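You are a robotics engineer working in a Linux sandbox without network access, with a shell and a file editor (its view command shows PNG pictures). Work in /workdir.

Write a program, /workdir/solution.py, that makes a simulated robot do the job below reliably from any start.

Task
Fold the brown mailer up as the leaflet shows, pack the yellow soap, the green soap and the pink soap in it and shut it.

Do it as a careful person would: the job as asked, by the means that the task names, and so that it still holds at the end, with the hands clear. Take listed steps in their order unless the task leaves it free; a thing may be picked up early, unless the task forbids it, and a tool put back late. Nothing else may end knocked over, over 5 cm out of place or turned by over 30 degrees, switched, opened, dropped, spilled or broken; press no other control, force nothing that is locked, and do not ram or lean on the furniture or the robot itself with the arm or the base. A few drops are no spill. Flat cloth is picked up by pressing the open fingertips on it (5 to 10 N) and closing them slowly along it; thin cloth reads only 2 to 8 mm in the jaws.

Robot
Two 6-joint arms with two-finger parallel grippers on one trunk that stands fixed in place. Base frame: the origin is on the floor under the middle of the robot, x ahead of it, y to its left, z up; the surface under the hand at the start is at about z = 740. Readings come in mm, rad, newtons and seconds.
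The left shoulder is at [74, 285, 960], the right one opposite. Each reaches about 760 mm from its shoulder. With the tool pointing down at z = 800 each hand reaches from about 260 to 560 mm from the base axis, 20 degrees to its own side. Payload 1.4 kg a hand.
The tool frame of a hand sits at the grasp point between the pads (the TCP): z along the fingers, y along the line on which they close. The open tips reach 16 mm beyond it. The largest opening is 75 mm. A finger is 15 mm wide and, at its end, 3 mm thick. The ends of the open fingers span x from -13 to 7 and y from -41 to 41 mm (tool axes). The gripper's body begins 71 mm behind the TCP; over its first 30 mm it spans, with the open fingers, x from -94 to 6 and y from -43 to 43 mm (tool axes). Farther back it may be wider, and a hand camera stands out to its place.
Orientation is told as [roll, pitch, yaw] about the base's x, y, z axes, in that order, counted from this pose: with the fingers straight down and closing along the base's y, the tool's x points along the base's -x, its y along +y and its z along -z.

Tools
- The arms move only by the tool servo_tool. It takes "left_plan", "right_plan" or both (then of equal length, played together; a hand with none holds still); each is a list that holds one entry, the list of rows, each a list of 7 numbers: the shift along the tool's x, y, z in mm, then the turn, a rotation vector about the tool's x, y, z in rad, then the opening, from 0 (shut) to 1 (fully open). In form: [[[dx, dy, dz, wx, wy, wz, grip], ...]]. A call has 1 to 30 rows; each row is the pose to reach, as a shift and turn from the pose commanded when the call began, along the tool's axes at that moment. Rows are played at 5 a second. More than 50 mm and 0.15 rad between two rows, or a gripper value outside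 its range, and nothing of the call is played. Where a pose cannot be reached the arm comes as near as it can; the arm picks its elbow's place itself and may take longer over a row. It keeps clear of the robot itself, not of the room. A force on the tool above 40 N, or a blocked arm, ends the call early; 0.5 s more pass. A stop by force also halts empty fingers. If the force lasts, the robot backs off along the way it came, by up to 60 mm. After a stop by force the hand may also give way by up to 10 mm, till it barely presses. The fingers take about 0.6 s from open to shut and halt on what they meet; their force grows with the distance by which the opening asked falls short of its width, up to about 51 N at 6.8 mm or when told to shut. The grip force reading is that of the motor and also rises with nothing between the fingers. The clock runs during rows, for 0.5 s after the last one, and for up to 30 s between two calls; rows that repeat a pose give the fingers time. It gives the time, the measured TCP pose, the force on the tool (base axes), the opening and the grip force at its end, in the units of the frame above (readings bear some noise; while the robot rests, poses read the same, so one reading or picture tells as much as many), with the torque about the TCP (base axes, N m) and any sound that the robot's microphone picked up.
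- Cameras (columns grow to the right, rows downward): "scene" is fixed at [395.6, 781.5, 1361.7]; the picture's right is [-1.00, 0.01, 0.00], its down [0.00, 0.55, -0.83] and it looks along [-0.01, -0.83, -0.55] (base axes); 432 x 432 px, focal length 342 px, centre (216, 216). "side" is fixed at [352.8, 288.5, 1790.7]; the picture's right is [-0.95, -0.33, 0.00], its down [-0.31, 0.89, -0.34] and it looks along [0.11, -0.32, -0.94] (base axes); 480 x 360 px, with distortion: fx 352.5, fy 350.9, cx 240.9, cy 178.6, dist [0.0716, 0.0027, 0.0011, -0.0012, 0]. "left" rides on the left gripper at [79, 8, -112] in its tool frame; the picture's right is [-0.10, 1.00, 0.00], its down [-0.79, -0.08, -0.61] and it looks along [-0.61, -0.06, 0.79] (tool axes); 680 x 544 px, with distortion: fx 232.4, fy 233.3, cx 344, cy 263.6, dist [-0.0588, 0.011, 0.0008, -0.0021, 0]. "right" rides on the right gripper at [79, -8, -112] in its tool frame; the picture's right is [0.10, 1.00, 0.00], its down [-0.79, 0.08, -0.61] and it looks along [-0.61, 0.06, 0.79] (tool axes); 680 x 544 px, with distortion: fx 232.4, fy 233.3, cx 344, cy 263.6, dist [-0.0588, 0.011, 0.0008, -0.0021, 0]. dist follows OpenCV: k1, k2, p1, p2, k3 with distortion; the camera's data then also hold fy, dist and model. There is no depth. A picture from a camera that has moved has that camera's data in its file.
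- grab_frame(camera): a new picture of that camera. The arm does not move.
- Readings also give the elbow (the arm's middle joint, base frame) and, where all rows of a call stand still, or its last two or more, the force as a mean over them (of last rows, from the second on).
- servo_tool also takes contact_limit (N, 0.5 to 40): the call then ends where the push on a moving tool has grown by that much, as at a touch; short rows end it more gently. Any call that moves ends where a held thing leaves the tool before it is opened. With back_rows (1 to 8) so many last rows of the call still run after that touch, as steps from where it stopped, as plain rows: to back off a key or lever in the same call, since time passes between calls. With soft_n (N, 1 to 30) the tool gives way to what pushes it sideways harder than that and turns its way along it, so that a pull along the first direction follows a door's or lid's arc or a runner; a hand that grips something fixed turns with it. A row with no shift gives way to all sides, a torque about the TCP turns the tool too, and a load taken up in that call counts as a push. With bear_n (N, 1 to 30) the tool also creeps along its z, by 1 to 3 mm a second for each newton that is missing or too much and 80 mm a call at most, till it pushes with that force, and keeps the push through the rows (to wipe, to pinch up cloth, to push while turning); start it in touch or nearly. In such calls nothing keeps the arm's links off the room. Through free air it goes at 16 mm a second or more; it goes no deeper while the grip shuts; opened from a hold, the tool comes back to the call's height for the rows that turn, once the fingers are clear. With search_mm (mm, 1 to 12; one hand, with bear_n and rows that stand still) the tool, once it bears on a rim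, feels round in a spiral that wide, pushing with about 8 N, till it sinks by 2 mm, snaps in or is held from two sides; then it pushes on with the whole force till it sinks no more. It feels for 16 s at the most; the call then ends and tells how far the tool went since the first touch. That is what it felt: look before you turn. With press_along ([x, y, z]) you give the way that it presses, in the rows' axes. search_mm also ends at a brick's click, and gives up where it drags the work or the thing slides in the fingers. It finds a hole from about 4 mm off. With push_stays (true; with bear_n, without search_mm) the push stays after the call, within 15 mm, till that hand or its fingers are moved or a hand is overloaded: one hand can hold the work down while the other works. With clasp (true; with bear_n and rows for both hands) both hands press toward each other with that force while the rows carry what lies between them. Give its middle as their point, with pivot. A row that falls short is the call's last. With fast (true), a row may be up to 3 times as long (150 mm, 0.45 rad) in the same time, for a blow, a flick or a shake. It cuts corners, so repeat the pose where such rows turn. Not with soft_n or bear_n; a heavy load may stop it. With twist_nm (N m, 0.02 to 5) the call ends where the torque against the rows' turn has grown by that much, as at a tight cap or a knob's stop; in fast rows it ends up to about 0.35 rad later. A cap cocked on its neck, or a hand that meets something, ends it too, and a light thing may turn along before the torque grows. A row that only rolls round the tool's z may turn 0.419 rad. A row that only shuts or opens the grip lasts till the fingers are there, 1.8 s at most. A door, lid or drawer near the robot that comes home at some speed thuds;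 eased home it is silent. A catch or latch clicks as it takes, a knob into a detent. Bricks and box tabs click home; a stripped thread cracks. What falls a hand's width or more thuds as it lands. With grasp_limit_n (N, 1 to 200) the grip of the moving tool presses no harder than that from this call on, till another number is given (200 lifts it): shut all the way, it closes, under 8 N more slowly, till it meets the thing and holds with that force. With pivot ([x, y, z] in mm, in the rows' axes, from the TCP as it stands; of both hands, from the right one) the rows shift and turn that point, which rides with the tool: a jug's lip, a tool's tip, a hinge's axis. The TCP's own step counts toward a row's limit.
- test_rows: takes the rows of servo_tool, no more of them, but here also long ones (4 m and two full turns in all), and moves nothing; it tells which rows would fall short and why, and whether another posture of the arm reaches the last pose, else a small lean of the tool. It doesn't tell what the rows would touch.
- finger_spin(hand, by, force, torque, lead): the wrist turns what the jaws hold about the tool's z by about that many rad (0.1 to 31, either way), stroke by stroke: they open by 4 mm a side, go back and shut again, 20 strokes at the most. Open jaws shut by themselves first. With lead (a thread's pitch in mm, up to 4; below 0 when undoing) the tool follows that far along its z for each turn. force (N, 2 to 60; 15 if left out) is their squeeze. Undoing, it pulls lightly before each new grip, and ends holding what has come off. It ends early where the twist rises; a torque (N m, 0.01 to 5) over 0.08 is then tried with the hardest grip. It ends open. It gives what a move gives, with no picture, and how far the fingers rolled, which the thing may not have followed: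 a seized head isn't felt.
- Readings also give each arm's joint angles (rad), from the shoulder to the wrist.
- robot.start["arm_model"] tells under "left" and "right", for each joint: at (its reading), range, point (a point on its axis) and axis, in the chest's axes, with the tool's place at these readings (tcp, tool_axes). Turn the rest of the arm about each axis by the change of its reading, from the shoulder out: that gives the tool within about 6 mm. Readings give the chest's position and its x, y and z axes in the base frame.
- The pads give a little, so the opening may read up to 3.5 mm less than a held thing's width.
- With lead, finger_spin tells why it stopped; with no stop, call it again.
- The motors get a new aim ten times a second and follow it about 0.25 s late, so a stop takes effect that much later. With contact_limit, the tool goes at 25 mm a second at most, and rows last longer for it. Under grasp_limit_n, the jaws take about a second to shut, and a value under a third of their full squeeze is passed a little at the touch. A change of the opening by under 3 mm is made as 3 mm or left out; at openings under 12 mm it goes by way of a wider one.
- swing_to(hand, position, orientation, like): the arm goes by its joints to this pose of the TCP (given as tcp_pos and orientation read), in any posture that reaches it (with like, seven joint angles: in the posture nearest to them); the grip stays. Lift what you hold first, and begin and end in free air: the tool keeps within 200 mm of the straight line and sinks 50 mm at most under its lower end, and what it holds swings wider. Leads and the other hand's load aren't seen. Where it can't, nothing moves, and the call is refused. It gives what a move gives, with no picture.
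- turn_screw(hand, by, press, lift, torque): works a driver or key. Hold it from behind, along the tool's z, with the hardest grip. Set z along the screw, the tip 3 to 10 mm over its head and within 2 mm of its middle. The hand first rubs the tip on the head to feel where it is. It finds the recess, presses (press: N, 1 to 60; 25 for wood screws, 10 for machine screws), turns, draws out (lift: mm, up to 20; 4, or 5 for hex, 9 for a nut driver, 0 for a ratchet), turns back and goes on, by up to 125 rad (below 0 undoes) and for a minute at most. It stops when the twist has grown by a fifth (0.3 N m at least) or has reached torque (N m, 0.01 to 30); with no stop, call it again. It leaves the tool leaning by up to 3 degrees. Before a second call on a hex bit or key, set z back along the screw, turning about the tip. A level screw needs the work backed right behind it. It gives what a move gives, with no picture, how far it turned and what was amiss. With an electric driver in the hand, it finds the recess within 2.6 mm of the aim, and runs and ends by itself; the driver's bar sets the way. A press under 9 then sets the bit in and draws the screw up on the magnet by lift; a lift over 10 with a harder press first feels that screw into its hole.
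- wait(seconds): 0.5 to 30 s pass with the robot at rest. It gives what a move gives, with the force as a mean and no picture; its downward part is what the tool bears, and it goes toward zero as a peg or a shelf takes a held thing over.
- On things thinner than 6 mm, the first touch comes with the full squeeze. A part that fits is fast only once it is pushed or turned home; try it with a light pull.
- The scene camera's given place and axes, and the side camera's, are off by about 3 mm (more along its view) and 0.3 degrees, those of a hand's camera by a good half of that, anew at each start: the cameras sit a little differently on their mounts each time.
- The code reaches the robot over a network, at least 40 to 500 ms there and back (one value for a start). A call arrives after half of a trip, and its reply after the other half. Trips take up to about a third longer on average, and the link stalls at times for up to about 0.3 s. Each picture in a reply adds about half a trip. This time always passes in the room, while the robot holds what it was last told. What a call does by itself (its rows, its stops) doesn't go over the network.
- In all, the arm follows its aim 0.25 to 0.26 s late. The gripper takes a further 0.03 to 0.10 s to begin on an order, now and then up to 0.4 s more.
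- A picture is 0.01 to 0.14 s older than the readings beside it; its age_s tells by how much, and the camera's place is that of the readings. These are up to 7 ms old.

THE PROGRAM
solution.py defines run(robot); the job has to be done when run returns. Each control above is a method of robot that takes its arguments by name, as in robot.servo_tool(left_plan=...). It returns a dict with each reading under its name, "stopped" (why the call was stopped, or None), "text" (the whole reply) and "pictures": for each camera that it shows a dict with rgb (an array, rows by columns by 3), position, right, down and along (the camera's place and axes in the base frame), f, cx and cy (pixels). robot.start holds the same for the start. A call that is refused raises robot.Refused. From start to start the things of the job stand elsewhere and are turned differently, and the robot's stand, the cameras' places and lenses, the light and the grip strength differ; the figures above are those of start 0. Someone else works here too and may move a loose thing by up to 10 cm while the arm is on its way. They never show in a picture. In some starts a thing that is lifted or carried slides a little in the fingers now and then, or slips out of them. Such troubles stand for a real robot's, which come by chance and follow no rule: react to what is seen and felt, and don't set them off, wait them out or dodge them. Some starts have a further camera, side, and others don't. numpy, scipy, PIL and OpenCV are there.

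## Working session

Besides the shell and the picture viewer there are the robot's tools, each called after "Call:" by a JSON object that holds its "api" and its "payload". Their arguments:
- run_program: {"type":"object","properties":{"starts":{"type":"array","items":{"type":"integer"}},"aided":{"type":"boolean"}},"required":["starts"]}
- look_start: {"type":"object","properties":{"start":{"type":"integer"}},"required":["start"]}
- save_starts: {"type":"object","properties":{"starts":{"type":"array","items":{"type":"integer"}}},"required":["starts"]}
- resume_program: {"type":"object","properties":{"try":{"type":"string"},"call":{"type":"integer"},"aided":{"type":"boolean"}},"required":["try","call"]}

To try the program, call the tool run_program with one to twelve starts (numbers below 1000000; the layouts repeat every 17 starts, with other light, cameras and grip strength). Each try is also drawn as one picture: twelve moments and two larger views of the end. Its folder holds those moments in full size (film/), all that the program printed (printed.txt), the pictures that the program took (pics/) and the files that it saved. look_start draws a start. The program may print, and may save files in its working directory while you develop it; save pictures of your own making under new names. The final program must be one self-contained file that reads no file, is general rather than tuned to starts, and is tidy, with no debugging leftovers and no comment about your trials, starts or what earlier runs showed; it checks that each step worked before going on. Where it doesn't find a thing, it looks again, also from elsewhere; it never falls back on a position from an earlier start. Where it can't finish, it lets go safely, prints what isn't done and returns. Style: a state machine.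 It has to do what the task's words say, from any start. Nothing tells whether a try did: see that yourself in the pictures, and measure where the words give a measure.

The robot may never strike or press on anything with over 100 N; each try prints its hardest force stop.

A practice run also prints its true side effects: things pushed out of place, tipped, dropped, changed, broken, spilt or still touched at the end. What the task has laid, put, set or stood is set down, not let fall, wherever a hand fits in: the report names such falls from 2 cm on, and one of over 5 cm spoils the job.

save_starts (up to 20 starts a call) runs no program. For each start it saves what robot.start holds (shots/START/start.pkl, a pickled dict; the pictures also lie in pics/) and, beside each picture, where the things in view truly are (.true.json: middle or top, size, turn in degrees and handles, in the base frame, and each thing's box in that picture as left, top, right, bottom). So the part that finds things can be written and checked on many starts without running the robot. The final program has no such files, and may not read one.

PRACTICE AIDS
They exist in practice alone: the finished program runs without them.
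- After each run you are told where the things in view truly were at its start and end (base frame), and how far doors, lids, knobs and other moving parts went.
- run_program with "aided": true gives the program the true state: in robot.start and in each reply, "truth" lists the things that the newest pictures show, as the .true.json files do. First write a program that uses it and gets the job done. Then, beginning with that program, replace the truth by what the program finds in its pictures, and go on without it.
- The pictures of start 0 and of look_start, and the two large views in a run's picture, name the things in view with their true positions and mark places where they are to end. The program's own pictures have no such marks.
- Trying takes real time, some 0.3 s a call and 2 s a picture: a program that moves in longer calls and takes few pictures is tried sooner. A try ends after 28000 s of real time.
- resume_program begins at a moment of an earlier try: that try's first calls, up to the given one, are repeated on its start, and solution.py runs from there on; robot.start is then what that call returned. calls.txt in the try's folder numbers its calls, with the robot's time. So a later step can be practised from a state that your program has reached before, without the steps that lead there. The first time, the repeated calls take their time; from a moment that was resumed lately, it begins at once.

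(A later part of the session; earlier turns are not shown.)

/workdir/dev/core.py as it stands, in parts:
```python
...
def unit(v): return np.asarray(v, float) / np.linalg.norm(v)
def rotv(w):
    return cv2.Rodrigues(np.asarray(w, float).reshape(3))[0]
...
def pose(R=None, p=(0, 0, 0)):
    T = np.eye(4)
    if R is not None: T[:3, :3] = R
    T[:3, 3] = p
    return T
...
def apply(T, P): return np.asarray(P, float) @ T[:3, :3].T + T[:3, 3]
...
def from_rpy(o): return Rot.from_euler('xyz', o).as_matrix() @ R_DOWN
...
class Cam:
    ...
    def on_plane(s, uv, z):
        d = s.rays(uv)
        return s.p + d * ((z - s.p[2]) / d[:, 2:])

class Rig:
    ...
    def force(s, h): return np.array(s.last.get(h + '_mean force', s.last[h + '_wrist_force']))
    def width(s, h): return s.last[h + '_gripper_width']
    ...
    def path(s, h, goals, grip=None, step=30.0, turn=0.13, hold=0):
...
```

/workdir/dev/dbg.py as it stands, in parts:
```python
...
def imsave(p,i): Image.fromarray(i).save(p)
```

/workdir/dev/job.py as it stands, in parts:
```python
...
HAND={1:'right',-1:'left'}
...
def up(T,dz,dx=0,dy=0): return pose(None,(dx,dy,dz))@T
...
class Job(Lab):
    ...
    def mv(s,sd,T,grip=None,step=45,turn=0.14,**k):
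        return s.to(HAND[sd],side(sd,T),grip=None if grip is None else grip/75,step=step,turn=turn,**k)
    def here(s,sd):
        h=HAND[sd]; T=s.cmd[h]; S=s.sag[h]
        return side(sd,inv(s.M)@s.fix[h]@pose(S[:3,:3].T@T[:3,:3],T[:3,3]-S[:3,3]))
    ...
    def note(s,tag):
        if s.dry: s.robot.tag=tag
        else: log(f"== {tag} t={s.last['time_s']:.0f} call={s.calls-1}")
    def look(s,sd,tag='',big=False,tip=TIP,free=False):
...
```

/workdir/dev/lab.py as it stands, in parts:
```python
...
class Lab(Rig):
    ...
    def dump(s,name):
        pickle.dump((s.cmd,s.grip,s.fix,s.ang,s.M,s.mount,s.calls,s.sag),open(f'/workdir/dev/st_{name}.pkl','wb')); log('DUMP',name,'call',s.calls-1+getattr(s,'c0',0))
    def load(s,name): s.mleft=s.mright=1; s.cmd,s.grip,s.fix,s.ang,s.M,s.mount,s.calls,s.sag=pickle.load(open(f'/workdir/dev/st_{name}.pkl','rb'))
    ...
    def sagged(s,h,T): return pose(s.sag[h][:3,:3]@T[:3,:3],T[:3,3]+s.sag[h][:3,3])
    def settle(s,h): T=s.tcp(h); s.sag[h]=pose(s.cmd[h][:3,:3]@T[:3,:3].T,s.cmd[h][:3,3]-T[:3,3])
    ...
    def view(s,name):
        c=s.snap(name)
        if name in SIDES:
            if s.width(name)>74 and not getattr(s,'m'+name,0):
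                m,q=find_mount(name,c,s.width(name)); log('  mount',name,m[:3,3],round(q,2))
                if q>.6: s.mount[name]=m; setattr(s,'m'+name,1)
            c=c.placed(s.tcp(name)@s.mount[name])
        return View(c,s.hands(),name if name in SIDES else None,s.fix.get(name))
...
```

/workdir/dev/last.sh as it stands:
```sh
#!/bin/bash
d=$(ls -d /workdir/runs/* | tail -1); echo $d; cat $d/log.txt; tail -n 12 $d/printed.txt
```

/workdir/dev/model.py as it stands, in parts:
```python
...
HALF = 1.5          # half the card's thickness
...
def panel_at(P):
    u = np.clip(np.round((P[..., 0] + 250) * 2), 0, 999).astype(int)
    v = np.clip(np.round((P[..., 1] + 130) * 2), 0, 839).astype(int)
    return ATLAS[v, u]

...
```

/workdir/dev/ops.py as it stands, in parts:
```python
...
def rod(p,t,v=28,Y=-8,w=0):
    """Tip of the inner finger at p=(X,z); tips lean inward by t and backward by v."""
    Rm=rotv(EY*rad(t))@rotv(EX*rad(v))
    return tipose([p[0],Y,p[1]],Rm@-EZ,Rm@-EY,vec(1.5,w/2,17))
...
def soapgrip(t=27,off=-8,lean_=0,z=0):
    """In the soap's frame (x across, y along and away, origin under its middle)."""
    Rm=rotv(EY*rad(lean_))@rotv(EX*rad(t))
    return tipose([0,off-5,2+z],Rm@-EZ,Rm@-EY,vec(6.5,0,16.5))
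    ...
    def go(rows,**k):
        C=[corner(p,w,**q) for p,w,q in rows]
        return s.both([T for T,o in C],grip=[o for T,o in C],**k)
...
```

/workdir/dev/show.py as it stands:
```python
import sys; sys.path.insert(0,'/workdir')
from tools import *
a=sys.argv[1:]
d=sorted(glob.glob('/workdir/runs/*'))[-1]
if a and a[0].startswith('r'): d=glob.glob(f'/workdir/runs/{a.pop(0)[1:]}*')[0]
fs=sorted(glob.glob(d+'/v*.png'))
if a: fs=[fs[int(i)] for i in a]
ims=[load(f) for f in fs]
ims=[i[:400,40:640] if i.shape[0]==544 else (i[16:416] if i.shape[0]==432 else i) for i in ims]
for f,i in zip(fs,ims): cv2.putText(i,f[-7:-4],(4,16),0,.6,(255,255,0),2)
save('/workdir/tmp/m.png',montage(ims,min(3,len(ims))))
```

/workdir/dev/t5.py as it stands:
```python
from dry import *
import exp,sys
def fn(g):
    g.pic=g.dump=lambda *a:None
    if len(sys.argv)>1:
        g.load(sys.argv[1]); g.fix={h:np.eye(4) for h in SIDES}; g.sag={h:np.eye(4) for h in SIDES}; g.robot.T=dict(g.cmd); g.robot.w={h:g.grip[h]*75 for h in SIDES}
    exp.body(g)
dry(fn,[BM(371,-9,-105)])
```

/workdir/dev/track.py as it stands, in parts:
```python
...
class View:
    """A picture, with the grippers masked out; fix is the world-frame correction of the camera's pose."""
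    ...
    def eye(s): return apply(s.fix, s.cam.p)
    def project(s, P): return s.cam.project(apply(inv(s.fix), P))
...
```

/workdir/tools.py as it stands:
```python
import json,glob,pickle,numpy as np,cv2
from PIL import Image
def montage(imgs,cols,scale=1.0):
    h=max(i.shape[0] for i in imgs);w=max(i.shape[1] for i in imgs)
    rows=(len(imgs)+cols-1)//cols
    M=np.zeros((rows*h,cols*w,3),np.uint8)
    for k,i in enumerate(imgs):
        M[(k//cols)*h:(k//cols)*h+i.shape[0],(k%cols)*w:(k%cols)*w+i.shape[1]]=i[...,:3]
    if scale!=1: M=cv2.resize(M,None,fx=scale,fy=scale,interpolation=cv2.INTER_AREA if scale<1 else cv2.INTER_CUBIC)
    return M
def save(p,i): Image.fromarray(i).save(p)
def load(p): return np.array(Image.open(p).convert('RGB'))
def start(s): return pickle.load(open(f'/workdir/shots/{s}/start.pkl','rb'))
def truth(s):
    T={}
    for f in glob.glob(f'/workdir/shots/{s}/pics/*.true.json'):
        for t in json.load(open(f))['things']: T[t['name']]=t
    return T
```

View /workdir/start0/pics/000_scene.png

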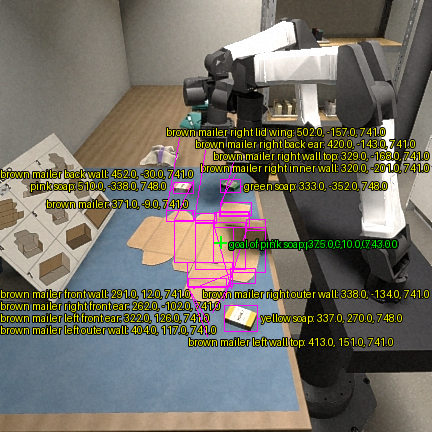

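```bash
cd /workdir; python3 -c "
from tools import *
import os
ims=[]
for s in range(12):
    p=start(s)['pictures']; ims.append(p['scene']['rgb'][110:432])
save('tmp/m.png',montage(ims,4))
for s in range(17):
    T=truth(s); p=start(s)['pictures']
    print(s,list(p),[(k.split()[0],v['centre'],v['size'],v['yaw']) for k,v in T.items() if k.endswith('soap') and 'goal' not in k])
print([k for k in truth(0) if 'mailer' not in k])
"
```

```text
0 ['scene', 'right', 'left', 'side'] [('yellow', [337.0, 270.0, 748.0], [42.0, 64.0, 17.0], -115.0), ('green', [333.0, -352.0, 748.0], [42.0, 64.0, 17.0], -125.0), ('pink', [510.0, -338.0, 748.0], [42.0, 64.0, 17.0], -106.0)]
1 ['scene', 'right', 'left', 'side'] [('yellow', [396.0, 376.0, 748.0], [42.0, 64.0, 17.0], -61.0), ('green', [367.0, -260.0, 748.0], [42.0, 64.0, 17.0], -99.0), ('pink', [479.0, -274.0, 748.0], [42.0, 64.0, 17.0], -76.0)]
2 ['scene', 'right', 'left', 'side'] [('yellow', [360.0, 331.0, 748.0], [42.0, 64.0, 17.0], -57.0), ('green', [288.0, -320.0, 748.0], [42.0, 64.0, 17.0], -102.0), ('pink', [408.0, -302.0, 748.0], [42.0, 64.0, 17.0], -82.0)]
3 ['scene', 'right', 'left', 'side'] [('yellow', [309.0, 285.0, 748.0], [42.0, 64.0, 17.0], -110.0), ('green', [285.0, -373.0, 748.0], [42.0, 64.0, 17.0], -63.0), ('pink', [374.0, -386.0, 748.0], [42.0, 64.0, 17.0], -96.0)]
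4 ['scene', 'right', 'left', 'side'] [('yellow', [287.0, 269.0, 748.0], [42.0, 64.0, 17.0], -57.0), ('green', [298.0, -376.0, 748.0], [42.0, 64.0, 17.0], -102.0), ('pink', [384.0, -331.0, 748.0], [42.0, 64.0, 17.0], -85.0)]
5 ['scene', 'right', 'left', 'side'] [('yellow', [278.0, 307.0, 748.0], [42.0, 64.0, 17.0], -88.0), ('green', [280.0, -385.0, 748.0], [42.0, 64.0, 17.0], -86.0), ('pink', [427.0, -366.0, 748.0], [42.0, 64.0, 17.0], -97.0)]
6 ['scene', 'right', 'left', 'side'] [('yellow', [280.0, 376.0, 748.0], [42.0, 64.0, 17.0], -111.0), ('green', [330.0, -333.0, 748.0], [42.0, 64.0, 17.0], -97.0), ('pink', [418.0, -302.0, 748.0], [42.0, 64.0, 17.0], -96.0)]
7 ['scene', 'right', 'left', 'side'] [('yellow', [442.0, 397.0, 748.0], [42.0, 64.0, 17.0], -126.0), ('green', [432.0, -247.0, 748.0], [42.0, 64.0, 17.0], -78.0), ('pink', [572.0, -284.0, 748.0], [42.0, 64.0, 17.0], -69.0)]
8 ['scene', 'right', 'left', 'side'] [('yellow', [281.0, 279.0, 748.0], [42.0, 64.0, 17.0], -118.0), ('green', [352.0, -381.0, 748.0], [42.0, 64.0, 17.0], -89.0), ('pink', [444.0, -380.0, 748.0], [42.0, 64.0, 17.0], -90.0)]
9 ['scene', 'right', 'left', 'side'] [('yellow', [371.0, 388.0, 748.0], [42.0, 64.0, 17.0], -77.0), ('green', [365.0, -268.0, 748.0], [42.0, 64.0, 17.0], -56.0), ('pink', [486.0, -237.0, 748.0], [42.0, 64.0, 17.0], -101.0)]
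10 ['scene', 'right', 'left', 'side'] [('yellow', [370.0, 353.0, 748.0], [42.0, 64.0, 17.0], -60.0), ('green', [343.0, -305.0, 748.0], [42.0, 64.0, 17.0], -105.0), ('pink', [484.0, -317.0, 748.0], [42.0, 64.0, 17.0], -124.0)]
11 ['scene', 'right', 'left', 'side'] [('yellow', [408.0, 406.0, 748.0], [42.0, 64.0, 17.0], -82.0), ('green', [389.0, -246.0, 748.0], [42.0, 64.0, 17.0], -68.0), ('pink', [575.0, -272.0, 748.0], [42.0, 64.0, 17.0], -53.0)]
12 ['scene', 'right', 'left', 'side'] [('yellow', [376.0, 366.0, 748.0], [42.0, 64.0, 17.0], -65.0), ('green', [355.0, -225.0, 748.0], [42.0, 64.0, 17.0], -97.0), ('pink', [457.0, -294.0, 748.0], [42.0, 64.0, 17.0], -70.0)]
13 ['scene', 'right', 'left', 'side'] [('yellow', [343.0, 339.0, 748.0], [42.0, 64.0, 17.0], -55.0), ('green', [291.0, -331.0, 748.0], [42.0, 64.0, 17.0], -73.0), ('pink', [447.0, -318.0, 748.0], [42.0, 64.0, 17.0], -84.0)]
14 ['scene', 'right', 'left', 'side'] [('yellow', [285.0, 348.0, 748.0], [42.0, 64.0, 17.0], -89.0), ('green', [315.0, -334.0, 748.0], [42.0, 64.0, 17.0], -58.0), ('pink', [459.0, -285.0, 748.0], [42.0, 64.0, 17.0], -89.0)]
15 ['scene', 'right', 'left', 'side'] [('yellow', [416.0, 378.0, 748.0], [42.0, 64.0, 17.0], -80.0), ('green', [445.0, -236.0, 748.0], [42.0, 64.0, 17.0], -109.0), ('pink', [555.0, -274.0, 748.0], [42.0, 64.0, 17.0], -88.0)]
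16 ['scene', 'right', 'left', 'side'] [('yellow', [337.0, 229.0, 748.0], [42.0, 64.0, 17.0], -89.0), ('green', [363.0, -437.0, 748.0], [42.0, 64.0, 17.0], -65.0), ('pink', [514.0, -383.0, 748.0], [42.0, 64.0, 17.0], -60.0)]
['yellow soap', 'green soap', 'pink soap']
```

View /workdir/tmp/m.png

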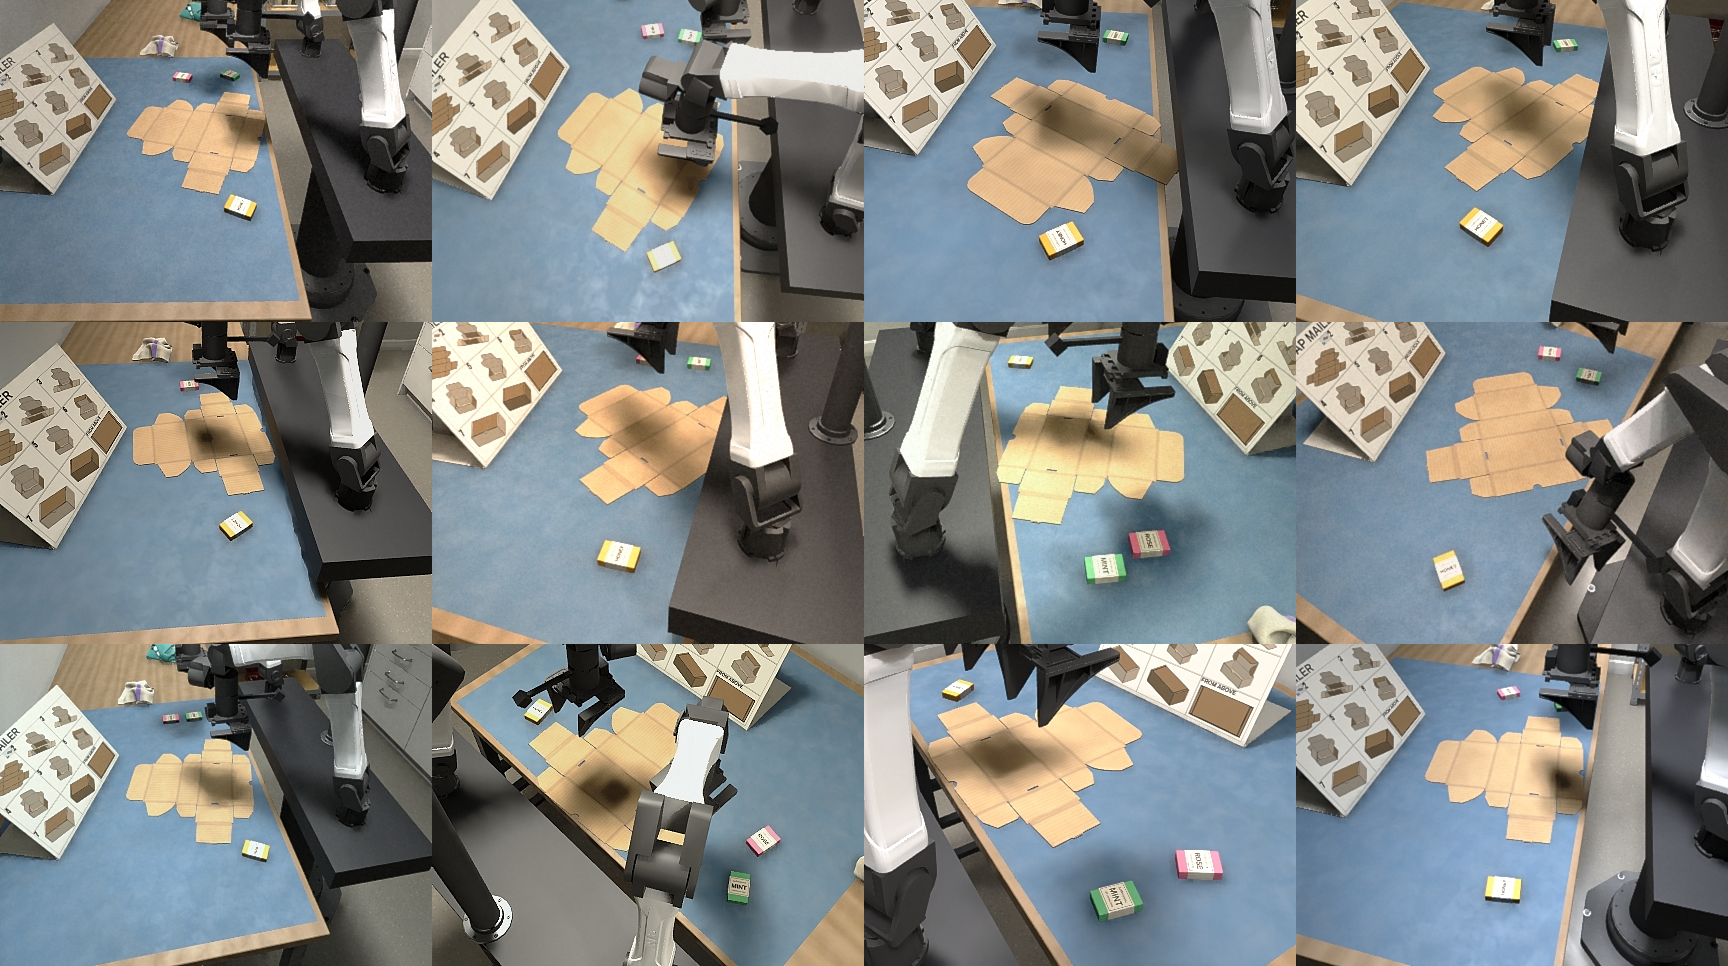

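```bash
cd /workdir/dev; cat > see.py <<'EOF'
from track import *
from scipy.optimize import least_squares
TABLE = 740.0
SOAP = vec(42, 64, 17)
HUES = {'yellow': (34, 75), 'green': (95, 172), 'pink': (305, 368)}

def tints(rgb):
    """Per pixel: how blue it is (the mat is above 0), its hue and its saturation."""
    c = cv2.GaussianBlur(rgb.astype(np.float32), (0, 0), 0.7)
    hsv = cv2.cvtColor(c / 255, cv2.COLOR_RGB2HSV)
    total = c[..., 0] + c[..., 2] + 12
    blue = np.minimum(c[..., 2] - c[..., 0] - 0.07 * total, 2 * (c[..., 2] - c[..., 1]) + 0.06 * total) / total
    return blue, hsv[..., 0], hsv[..., 1] * (hsv[..., 2] > 0.1)

def find_blank(views):
    """The flat blank's pose from any pictures of the table, and how well it fits (1 at best)."""
    cell = 4.0
    gx, gy = np.meshgrid(np.arange(-100, 1000, cell), np.arange(-600, 600, cell), indexing='ij')
    P = np.stack([gx, gy, np.full(gx.shape, TABLE + 2)], -1)
    card, mat = np.zeros(gx.shape, np.float32), np.zeros(gx.shape, np.float32)
    for v in views:
        blue, hue, sat = tints(v.cam.rgb)
        uv = v.project(P).astype(np.float32)
        ahead = (P - v.eye()) @ v.cam.R[:, 2] > 0.45 * np.linalg.norm(P - v.eye(), axis=-1)
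        top = lambda m: cv2.remap((m & (v.block == 0)).astype(np.float32), uv[..., 0], uv[..., 1], cv2.INTER_LINEAR) * ahead
        card += top((hue > 15) & (hue < 62) & (sat > 0.2)); mat += top(blue > 0)
    total = np.maximum(card + mat, 1)
    card, mat = card / total, mat / total
    r = np.arange(-78, 79) * cell
    Q = np.stack([*np.meshgrid(r, r, indexing='ij'), np.zeros((len(r), len(r)))], -1)
    best = (-1, None)
    for yaw in rad(np.arange(0, 360, 4)):
        inside = (panel_at(Q @ rotv(EZ * yaw)) != 255).astype(np.float32)
        ring = cv2.dilate(inside, np.ones((9, 9))) - inside
        score = cv2.filter2D(card - 2 * mat, -1, inside / inside.sum(), borderType=cv2.BORDER_CONSTANT)
        score += cv2.filter2D(mat - card, -1, ring / ring.sum(), borderType=cv2.BORDER_CONSTANT)
        i = np.unravel_index(score.argmax(), score.shape)
        if score[i] / 2 > best[0]: best = (score[i] / 2, pose(rotv(EZ * yaw), (gx[i], gy[i], TABLE + HALF)))
    return best[1], float(best[0])

SOAP_CORNERS = np.array([(x, y, z) for x in (-0.5, 0.5) for y in (-0.5, 0.5) for z in (0, 1)]) * SOAP

def fit_soap(view, outline, loose):
    """The soap's pose (origin under its middle) that fits these outline points, and the misfit in mm."""
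    rays = view.cam.rays(outline); flat = (rays @ view.cam.R)[:, :2]
    on_top = apply(view.fix, view.cam.on_plane(outline, TABLE + 10))
    middle = (on_top.max(0) + on_top.min(0)) / 2
    far = np.linalg.norm(middle - view.eye())
    to_cam = inv(view.fix @ pose(view.cam.R, view.cam.p))
    place = lambda x: pose(rotv(vec(*x[4:], 0) * 0.02) @ rotv(EZ * x[2]), (x[0], x[1], TABLE + x[3] * 6))
    def misfit(x):
        C = apply(to_cam @ place(x), SOAP_CORNERS)
        E = ConvexHull(C[:, :2] / C[:, 2:]).equations
        return np.r_[(flat @ E[:, :2].T + E[:, 2]).max(1) * far, x[3:] * (2 if loose else 40)]
    fits = [least_squares(misfit, [*middle[:2], a, 0, 0, 0], loss='soft_l1', x_scale=[1, 1, .03, .2, .5, .5], max_nfev=25) for a in (0, 1.05, 2.1)]
    best = min(fits, key=lambda f: f.cost)
    return place(best.x), float(np.percentile(np.abs(best.fun[:-3]), 80))

def find_soaps(view, names=HUES):
    """Soaps that lie free on the mat: colour -> (pose, misfit in mm)."""
    blue, hue, sat = tints(view.cam.rgb)
    thing = cv2.morphologyEx(((blue <= 0) & (view.block == 0)).astype(np.uint8), cv2.MORPH_OPEN, np.ones((3, 3), np.uint8))
    count, label, stats, centres = cv2.connectedComponentsWithStats(thing, connectivity=4)
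    hidden = cv2.dilate(np.pad(view.block[1:-1, 1:-1], 1, constant_values=1), np.ones((5, 5), np.uint8))
    found = {}
    for i in range(1, count):
        if stats[i, 4] < 30: continue
        ray = view.fix[:3, :3] @ unit(view.cam.rays(centres[i])[0])
        if ray[2] > -0.25: continue
        depth = (TABLE + 10 - view.eye()[2]) / ray[2] * (ray @ view.fix[:3, :3] @ view.cam.R[:, 2])
        area = stats[i, 4] * (depth / view.cam.f[0]) ** 2
        if not 900 < area < 9000: continue
        blob = label == i; h = hue[blob & (sat > 0.3)]
        share = {n: ((h - HUES[n][0]) % 360 < HUES[n][1] - HUES[n][0]).sum() / stats[i, 4] for n in HUES}
        name = max(share, key=lambda n: share[n] * (0.3 if n == 'yellow' else 1))
        if share[name] < 0.1 or name not in names: continue
        rim = max(cv2.findContours(blob.astype(np.uint8), cv2.RETR_EXTERNAL, cv2.CHAIN_APPROX_NONE)[0], key=len)[:, 0]
        free = rim[hidden[rim[:, 1], rim[:, 0]] == 0]
        if len(free) < 0.6 * len(rim): continue
        T, misfit = fit_soap(view, free[::max(1, len(free) // 80)].astype(float), view.own is not None)
        if misfit < 1.5 + depth / 250 and misfit < found.get(name, (0, 99))[1]: found[name] = (T, misfit)
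    return found
EOF
cat > t13.py <<'EOF'
import sys,time; sys.path.insert(0,'/workdir')
from see import *
import tools
np.set_printoptions(precision=1,suppress=True,linewidth=200)
for s in range(17):
    st=tools.start(s); T=tools.truth(s)
    hands={h:(pose(from_rpy(st[h+'_orientation']),st[h+'_tcp_pos']),75,np.eye(4)) for h in SIDES}
    V={n:View(Cam(p),hands,n if n in SIDES else None) for n,p in st['pictures'].items()}
    t=time.time(); M,q=find_blank([V['scene']]); m=T['brown mailer']; t=time.time()-t
    out=f"{s} blank {M[:2,3]-m['centre'][:2]} {(deg(np.arctan2(M[1,0],M[0,0]))-m['yaw']+180)%360-180:.0f} q{q:.2f} t{t:.1f}"
    for n,v in V.items():
        out+=f' |{n}'
        for k,(S,e) in find_soaps(v).items():
            m=T[k+' soap']; d=S[:3,3]-(*m['centre'][:2],740); out+=f" {k[0]}({d[0]:.0f},{d[1]:.0f},{d[2]:.0f},{(deg(np.arctan2(S[1,0],S[0,0]))-m['yaw']+90)%180-90:.0f};{e:.1f})"
    print(out)
EOF
python3 t13.py
```

```text
0 blank [ 1. -3.] 1 q0.78 t0.7 |scene g(1,-8,-0,36;4.3) p(3,-7,0,1;1.6) y(0,-6,0,-2;2.1) |right g(4,7,-1,-1;1.5) y(-5,5,6,1;1.7) |left y(-18,-2,18,2;1.2) g(24,-6,-7,1;1.6) p(15,19,7,2;1.2) |side p(5,-1,0,2;2.2) y(-1,-2,0,-0;4.4)
1 blank [1. 8.] 1 q0.68 t0.7 |scene |right g(-30,4,1,-11;1.6) y(58,-7,21,-8;1.4) |left y(-21,16,5,1;0.9) g(4,-9,-45,0;1.6) |side
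2 blank [-3.  3.] -1 q0.79 t0.7 |scene g(-3,2,-0,7;2.1) y(-3,1,0,0;1.0) |right g(-3,2,-0,-1;1.5) p(-5,3,6,-1;0.9) |left g(-17,-7,-8,-2;1.3) y(1,8,-4,-2;0.9) p(-18,6,-1,-1;1.1) |side g(1,-4,-0,-0;1.6)
3 blank [ 4. -2.] 0 q0.79 t0.7 |scene g(1,-3,-0,-3;1.3) y(2,-3,0,-1;1.0) |right g(13,-5,6,1;1.7) p(9,0,15,2;0.8) |left y(3,-10,15,-2;1.1) g(-7,-7,-1,-2;1.6) p(-9,-3,4,-1;0.9) |side y(-6,5,0,-1;2.3) g(-3,3,0,-1;1.6) p(-5,3,0,2;2.5)
4 blank [ 3. -6.] -1 q0.76 t0.8 |scene p(2,-8,0,2;2.1) y(2,-5,0,-0;1.6) |right g(7,13,-3,-1;1.4) p(-3,14,23,-2;1.0) y(30,42,4,-0;1.6) |left y(8,-6,8,-2;0.9) g(-9,-20,-6,-3;1.7) p(-14,-0,12,-2;1.1) |side p(-1,3,0,-3;5.9) y(2,3,0,0;5.4)
5 blank [1. 2.] 1 q0.70 t0.8 |scene g(-5,-1,0,-21;4.0) y(-4,-0,0,-2;4.3) |right |left y(-5,-21,11,1;1.2) g(4,-11,15,-0;2.1) p(-6,8,31,-1;1.3) |side y(-3,1,0,0;5.0) p(-1,-6,0,6;4.3)
6 blank [-3. -1.] 1 q0.73 t0.8 |scene y(-1,2,-0,-3;1.7) p(-3,-1,0,-1;0.9) g(-3,-1,0,0;1.0) |right g(17,11,-8,-2;1.1) p(12,15,9,-2;1.1) |left y(7,-10,-6,-2;1.2) g(-11,-24,4,-2;2.0) p(-10,-18,8,-3;1.3) |side
7 blank [  9. -11.] 1 q0.75 t0.8 |scene p(9,-15,0,-5;3.2) g(8,-16,-0,-1;1.7) y(6,-8,0,2;3.1) |right g(5,1,-1,-1;1.3) y(8,-5,6,-1;1.6) |left |side y(-3,-2,0,1;2.5) p(-4,-4,0,-4;3.7) g(-3,-4,0,-0;1.7)
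8 blank [-1.  6.] -2 q0.79 t0.8 |scene g(-8,3,-0,8;3.5) y(-4,-2,-0,-3;3.2) |right y(-6,4,-17,2;1.7) g(6,-10,-8,2;1.1) p(6,-7,-2,1;0.8) |left y(-1,-21,14,1;1.0) g(25,-26,-2,-1;1.9) p(12,3,20,1;1.2) |side y(-2,-1,-0,-0;2.2)
9 blank [-2. 14.] -1 q0.41 t0.8 |scene p(-2,7,0,-2;2.1) g(-2,7,0,0;1.3) |right g(3,-4,7,0;1.2) y(-3,-13,-8,-1;1.5) |left y(-8,-16,5,4;1.0) g(30,-19,15,2;1.7) p(18,4,29,1;1.2) |side y(-10,-1,0,-0;2.1) g(-8,-4,0,1;1.8)
10 blank [2. 9.] -1 q0.67 t0.8 |scene y(-1,13,-0,2;1.1) p(2,5,0,1;0.7) g(2,4,-0,-0;1.3) |right g(3,10,-14,-2;1.3) y(24,44,2,1;1.7) |left g(-17,-9,-29,-7;2.2) y(20,6,13,-3;0.9) p(-25,4,-12,-4;1.3) |side y(-5,1,0,3;3.3)
11 blank [ 8. -1.] -1 q0.81 t0.7 |scene p(7,-3,-0,-6;2.3) y(5,-3,-0,-2;3.3) |right g(13,3,-1,-1;1.2) y(16,5,2,-2;1.5) |left y(19,-17,-25,-3;1.1) g(-13,-28,15,-2;1.8) |side y(2,4,0,-1;3.4) g(2,2,-0,0;1.8)
12 blank [-1.  5.] -1 q0.85 t0.7 |scene p(3,-1,-0,-2;1.5) g(2,-0,-0,11;3.5) y(-1,3,-0,-0;2.0) |right g(21,-8,-9,2;1.0) y(12,11,-12,1;1.5) |left g(18,-39,11,-0;1.7) |side y(-1,-0,0,0;3.1) g(0,-2,-0,0;2.4)
13 blank [3. 0.] 0 q0.82 t0.7 |scene g(4,-1,-0,-2;1.7) y(6,-0,-0,1;2.5) |right g(-5,-16,1,2;1.0) p(-4,-13,-7,3;0.9) |left g(-20,-5,-1,-2;1.1) y(15,13,-18,-4;1.1) p(-12,-22,-13,-1;1.0) |side y(1,3,0,-2;2.9) g(-0,2,-0,1;1.6)
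14 blank [-1.  7.] -1 q0.50 t0.7 |scene g(2,-3,-0,-3;4.1) y(-1,-2,0,-1;1.5) |right g(2,8,-6,-1;1.2) y(3,23,7,-1;1.5) p(1,10,-2,1;0.8) |left y(-14,-0,12,1;1.0) g(10,-18,-20,1;1.8) p(-1,17,-0,2;1.1) |side p(-1,1,0,-0;2.2) g(-1,-0,-0,-2;1.4)
15 blank [ -1. -12.] 0 q0.81 t0.7 |scene p(0,-24,0,3;1.8) g(-0,-23,-0,4;1.6) |right y(1,31,5,-1;1.4) |left y(2,8,-2,2;1.0) g(37,-16,-12,1;1.1) p(35,-3,-1,2;1.1) |side
16 blank [1. 7.] -1 q0.53 t0.7 |scene y(-1,0,0,1;3.0) |right g(3,-17,15,5;1.5) y(-41,-71,-2,1;1.5) p(-5,-9,7,5;0.8) |left y(-8,8,11,-1;1.0) g(-14,5,-18,2;2.2) p(-35,33,-2,-1;1.4) |side y(-2,3,0,0;4.7)
```

```bash
cd /workdir/dev; cat >> ops.py <<'EOF'
from see import *
def upright(S):
    """The same soap pose with its long axis pointing away from the robot."""
    return S if S[0,1]>0 else S@pose(rotv(EZ*np.pi))
def pick(s,sd,name,S,t=27):
    h=HAND[sd]; s.note('pick '+name); S=upright(S)
    G=lambda z,dy=0: s.sagged(h,inv(s.fix[h])@S@up(soapgrip(t,z=z),0,0,dy))
    for z,dy in ((115,15),(42,0)):
        s.go(h,G(z,dy),grip=1,step=45,turn=.14)
        if s.dry: continue
        s.settle(h); v=s.view(h); f=find_soaps(v,[name]); imsave(f'v{s.n:02d}.png',v.cam.rgb); s.n+=1
        if name in f: log('  soap',f[name][0][:3,3],f[name][1],f[name][0][:3,2]*57); S=upright(f[name][0])
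        else: log('  not seen')
    s.go(h,G(0),step=15,contact_limit=15); s.go(h,s.cmd[h],grip=0,hold=2,grasp_limit_n=10); log('  w',s.width(h),s.force(h))
    s.go(h,[G(20),G(110)],step=30); log('  w',s.width(h),s.force(h))
def place(s,sd,x,ln):
    h=HAND[sd]
    P=lambda z: pose(None,(x,4,1.5+abs(ln)*.35))@soapgrip(lean_=ln,z=z)
    s.mv(sd,[up(P(100),0,0,-25),up(P(72),0,0,-6)]); s.look(sd,'over',True,free=True)
    s.mv(sd,[P(30),P(-3)],step=15,contact_limit=8); s.look(sd,'down'); s.mv(sd,s.here(sd),grip=50); s.mv(sd,[P(30),up(P(70),0,0,-8),up(P(110),0,0,-25)]); s.look(sd,'up',free=True)
    s.mv(sd,rod((190,130),15,10),grasp_limit_n=200)
    s.dry or log({k:(apply(inv(s.M),v['centre']),v['yaw'],v['tilt']) for k,v in s.truth.items() if 'soap' in k})
EOF
cat > exp.py <<'EOF'
from ops import *
def body(s):
    for sd,name,p,yaw,x,ln in ((-1,'yellow',(337,270),-115,53,-10),(1,'green',(333,-352),-125,53,-10),(1,'pink',(510,-338),-106,0,0)):
        pick(s,sd,name,pose(rotv(EZ*rad(yaw)),(*p,740))); place(s,sd,x,ln)
    s.pic('scene'); s.dump('q')
def run(robot):
    s=Job(robot); s.load('l'); body(s)
EOF
python3 t5.py l; cat ../solution.py
```

```text
8 pick yellow l topL:1 innerL:1
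18 pick green r topR:1 innerR:1
time 44.99999999999999 calls 30
import sys; sys.path.insert(0,'/workdir/dev')
import exp
def run(robot): exp.run(robot)
```

Call:
{"api": "resume_program", "payload": {"try": "064_start0", "call": 252, "aided": true}}

```text
start 0: the program ran to its end; ended at 377 s after 46 calls; force stops 0; side effects: none; picture: runs/069_start0/film.png
truly, at the start (base frame, mm): brown mailer middle [371.0, -9.0, 741.0], turned -105.0 degrees; yellow soap middle [337.0, 270.0, 748.0], turned -115.0 degrees; brown mailer inside top [375.0, -10.0, 743.0], turned -105.0 degrees; green soap middle [333.0, -352.0, 748.0], turned -125.0 degrees; pink soap middle [510.0, -338.0, 748.0], turned -106.0 degrees; brown mailer right inner wall middle [320.0, -201.0, 741.0], turned to -0.0 degrees (shut 90.0, open 0.0); brown mailer right wall top middle [329.0, -168.0, 741.0], turned to -0.0 degrees (shut 90.0, open 0.0); brown mailer right outer wall middle [338.0, -134.0, 741.0], turned to -0.0 degrees (shut 90.0, open 0.0); brown mailer right back ear middle [420.0, -143.0, 741.0], turned to 0.0 degrees (shut 90.0, open 0.0); brown mailer front wall middle [291.0, 12.0, 741.0], turned to 0.0 degrees (shut 90.0, open 0.0); brown mailer right front ear middle [262.0, -102.0, 741.0], turned to -0.0 degrees (shut 90.0, open 0.0); brown mailer left front ear middle [322.0, 126.0, 741.0], turned to -0.0 degrees (shut 90.0, open 0.0); brown mailer right lid wing middle [502.0, -157.0, 741.0], turned to 0.0 degrees (shut 90.0, open 0.0); brown mailer left outer wall middle [404.0, 117.0, 741.0], turned to -0.0 degrees (shut 90.0, open 0.0); brown mailer back wall middle [452.0, -30.0, 741.0], turned to -0.0 degrees (shut 90.0, open 0.0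); brown mailer left wall top middle [413.0, 151.0, 741.0], turned to -0.0 degrees (shut 90.0, open 0.0)
truly, at the end (base frame, mm): brown mailer middle [427.0, -4.0, 741.0], turned -85.0 degrees; yellow soap middle [430.0, 53.0, 751.0], turned -85.0 degrees; brown mailer inside top [431.0, -4.0, 743.0], turned -85.0 degrees; green soap middle [434.0, -57.0, 751.0], turned -85.0 degrees; pink soap middle [431.0, -5.0, 751.0], turned -85.0 degrees; brown mailer right lid wing middle [492.0, -109.0, 854.0], turned to -0.1 degrees (shut 90.0, open 0.0); brown mailer left lid wing middle [472.0, 111.0, 854.0], turned to -1.3 degrees (shut 90.0, open 0.0); brown mailer right wall top middle [436.0, -99.0, 805.0], turned to 81.0 degrees (shut 90.0, open 0.0); brown mailer left wall top middle [418.0, 91.0, 805.0], turned to 80.2 degrees (shut 90.0, open 0.0); brown mailer right outer wall middle [436.0, -102.0, 773.0], turned to 89.6 degrees (shut 90.0, open 0.0); brown mailer left outer wall middle [418.0, 94.0, 773.0], turned to 89.6 degrees (shut 90.0, open 0.0); brown mailer right inner wall middle [436.0, -95.0, 775.0], turned to 98.2 degrees (shut 90.0, open 0.0); brown mailer left inner wall middle [419.0, 87.0, 775.0], turned to 99.0 degrees (shut 90.0, open 0.0); brown mailer left back ear middle [448.0, 93.0, 772.0], turned to 89.5 degrees (shut 90.0, open 0.0); brown mailer lid middle [482.0, 1.0, 854.0], turned to -1.5 degrees (shut 90.0, open 0.0); brown mailer tuck flap middle [485.0, 1.0, 932.0], turned to -0.1 degrees (shut 90.0, open 0.0)
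truly, parts that move: brown mailer right inner wall turns from 90 (shut) to 0 (open) degrees: -0 at the start, -0 to 98.2 on the way, 98.2 at the end; brown mailer right wall top turns from 90 (shut) to 0 (open) degrees: -0 at the start, -0 to 81 on the way, 81 at the end; brown mailer right outer wall turns from 90 (shut) to 0 (open) degrees: -0 at the start, -0 to 89.6 on the way, 89.6 at the end; brown mailer right back ear turns from 90 (shut) to 0 (open) degrees: 0 at the start, 0 to 89.5 on the way, 89.5 at the end; brown mailer front wall turns from 90 (shut) to 0 (open) degrees: 0 at the start, 0 to 89.4 on the way, 89.4 at the end; brown mailer right front ear turns from 90 (shut) to 0 (open) degrees: -0 at the start, -0 to -0 on the way, -0 at the end; brown mailer left front ear turns from 90 (shut) to 0 (open) degrees: -0 at the start, -0 to 89.5 on the way, 89.5 at the end; brown mailer right lid wing turns from 90 (shut) to 0 (open) degrees: 0 at the start, -0.1 to 0 on the way, -0.1 at the end
```

```bash
cd /workdir; dev/last.sh | cut -c1-260; python3 dev/show.py 1 2 3 5 7 9 11 13 15
```

```text
/workdir/runs/069_start0
== pick yellow t=311 call=252
  soap [328.9 282.  751.8] 0.9715103822834534 [ 3.9 -0.7 56.9]
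  soap [330.9 284.2 747.3] 0.6905807798329562 [ 1.5 -0.2 57. ]
  w 41.8 [-0.7 -0.2  0.5]
  w 41.8 [ 0.6  0.1 -2.7]
v02 over l [46.7  2.  66.2] F [-4.1 -3.1 -1.2] w42 hit0.50 d 14.0 sag [2.4 3.4 1.2] box(418,-7,744,-83) tilt=3 front=89 back=89 lid=-1 fearL=90 bearL=90 wingL=-1 outerL=90 topL=80 innerL=99 topR=81
v03 down l [55.1 -4.3  9.5] F [-1.7 -0.6  2.6] w42 hit0.32 d 1.9 box(419,-7,743,-83) tilt=2 front=89 back=89 lid=-1 bearL=90 wingL=-1 outerL=90 topL=80 innerL=99 outerR=90 topR=81
v04 up l [ 52.6 -22.  116.8] F [-0.3  0.1 -2.1] w50 hit0.65 d 4.8 sag [-2.7  5.8  3.9] box(424,-6,741,-83) front=89 back=89 lid=-1 bearL=90 wingL=-1 outerL=90 topL=80 innerL=99 topR=81
{'yellow soap': (array([-56.3,   8.9,   9.5]), -84.0, 0), 'green soap': (array([ 332.3, -132.5,    6.5]), -125.0, 0), 'pink soap': (array([340. ,  44.9,   6.5]), -106.0, 0)}
== pick green t=332 call=267
  soap [ 319.6 -356.8  751.4] 1.0835749420436274 [ 2.9 -0.5 56.9]
  soap [ 319.4 -357.8  748.8] 0.6586058543958241 [ 1.5 -0.1 57. ]
  w 41.8 [-0.3  0.   1.6]
  w 41.8 [-1.1 -0.3 -2.6]
v07 over r [52.3  0.3 77.1] F [ 1.4 -3.8 -1. ] w42 hit0.44 d 10.3 sag [-1.   2.2 -3.9] box(424,-6,741,-83) front=89 back=89 lid=-1 wingL=-1 outerL=90 topL=80 outerR=90 topR=81 innerR=98
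v08 down r [52.9  3.8  9.7] F [-0.8 -0.4  1.5] w42 hit0.37 d 3.0 box(424,-6,742,-83) front=89 back=89 lid=-1 wingL=-1 outerL=90 topL=80 innerL=99 outerR=90 topR=81 innerR=98
v09 up r [ 53.  -22.6 114.2] F [ 0.6 -0.2 -1.6] w50 hit0.56 d 5.4 sag [-9.3 -4.2 -1.3] box(425,-5,741,-84) front=89 back=89 lid=-2 wingL=-1 outerL=90 topL=80 outerR=90 topR=81 innerR=98
{'yellow soap': (array([-56.5,   7.9,   9.5]), -84.0, 0), 'green soap': (array([52.4,  1.5,  9.5]), -84.0, 0), 'pink soap': (array([340.1,  49.7,   6.5]), -106.0, 0)}
== pick pink t=354 call=282
  soap [ 501.7 -342.8  749.7] 0.7161002853607038 [ 2.4 -0.1 57. ]
  soap [ 502.4 -346.   744.6] 0.44547166993099935 [ 0.8  0.1 57. ]
  w 41.8 [-1.1  0.1  1.3]
  w 41.8 [ 1.   0.6 -3.1]
v12 over r [-1.  -8.9 70.1] F [ 2.5 -3.6  0.3] w42 hit0.48 d 4.9 sag [ 0.1  2.7 -2.3] box(425,-5,741,-84) front=89 back=89 lid=-2 wingL=-1 outerL=90 topL=80 innerL=99 outerR=90 topR=81 innerR=98
v13 down r [1.9 2.1 6.4] F [ 0.5 -2.   5.8] w42 hit0.33 d 1.0 box(427,-4,741,-85) front=89 back=89 lid=-2 wingL=-1 outerL=90 topL=80 innerL=99 outerR=90 topR=81 innerR=98
v14 up r [ -3.4 -21.3 113.5] F [-0.4 -0.1 -1.1] w50 hit0.49 d 5.3 sag [-9.1 -5.5 -2. ] box(427,-4,741,-85) front=89 back=89 lid=-2 wingL=-1 outerL=90 topL=80 innerL=99 topR=81 innerR=98
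{'yellow soap': (array([-56.5,   8. ,   9.5]), -85.0, 0), 'green soap': (array([53.4,  2.4,  9.5]), -85.0, 0), 'pink soap': (array([1.3, 3.9, 9.5]), -85.0, 0)}
DUMP q call 298
```

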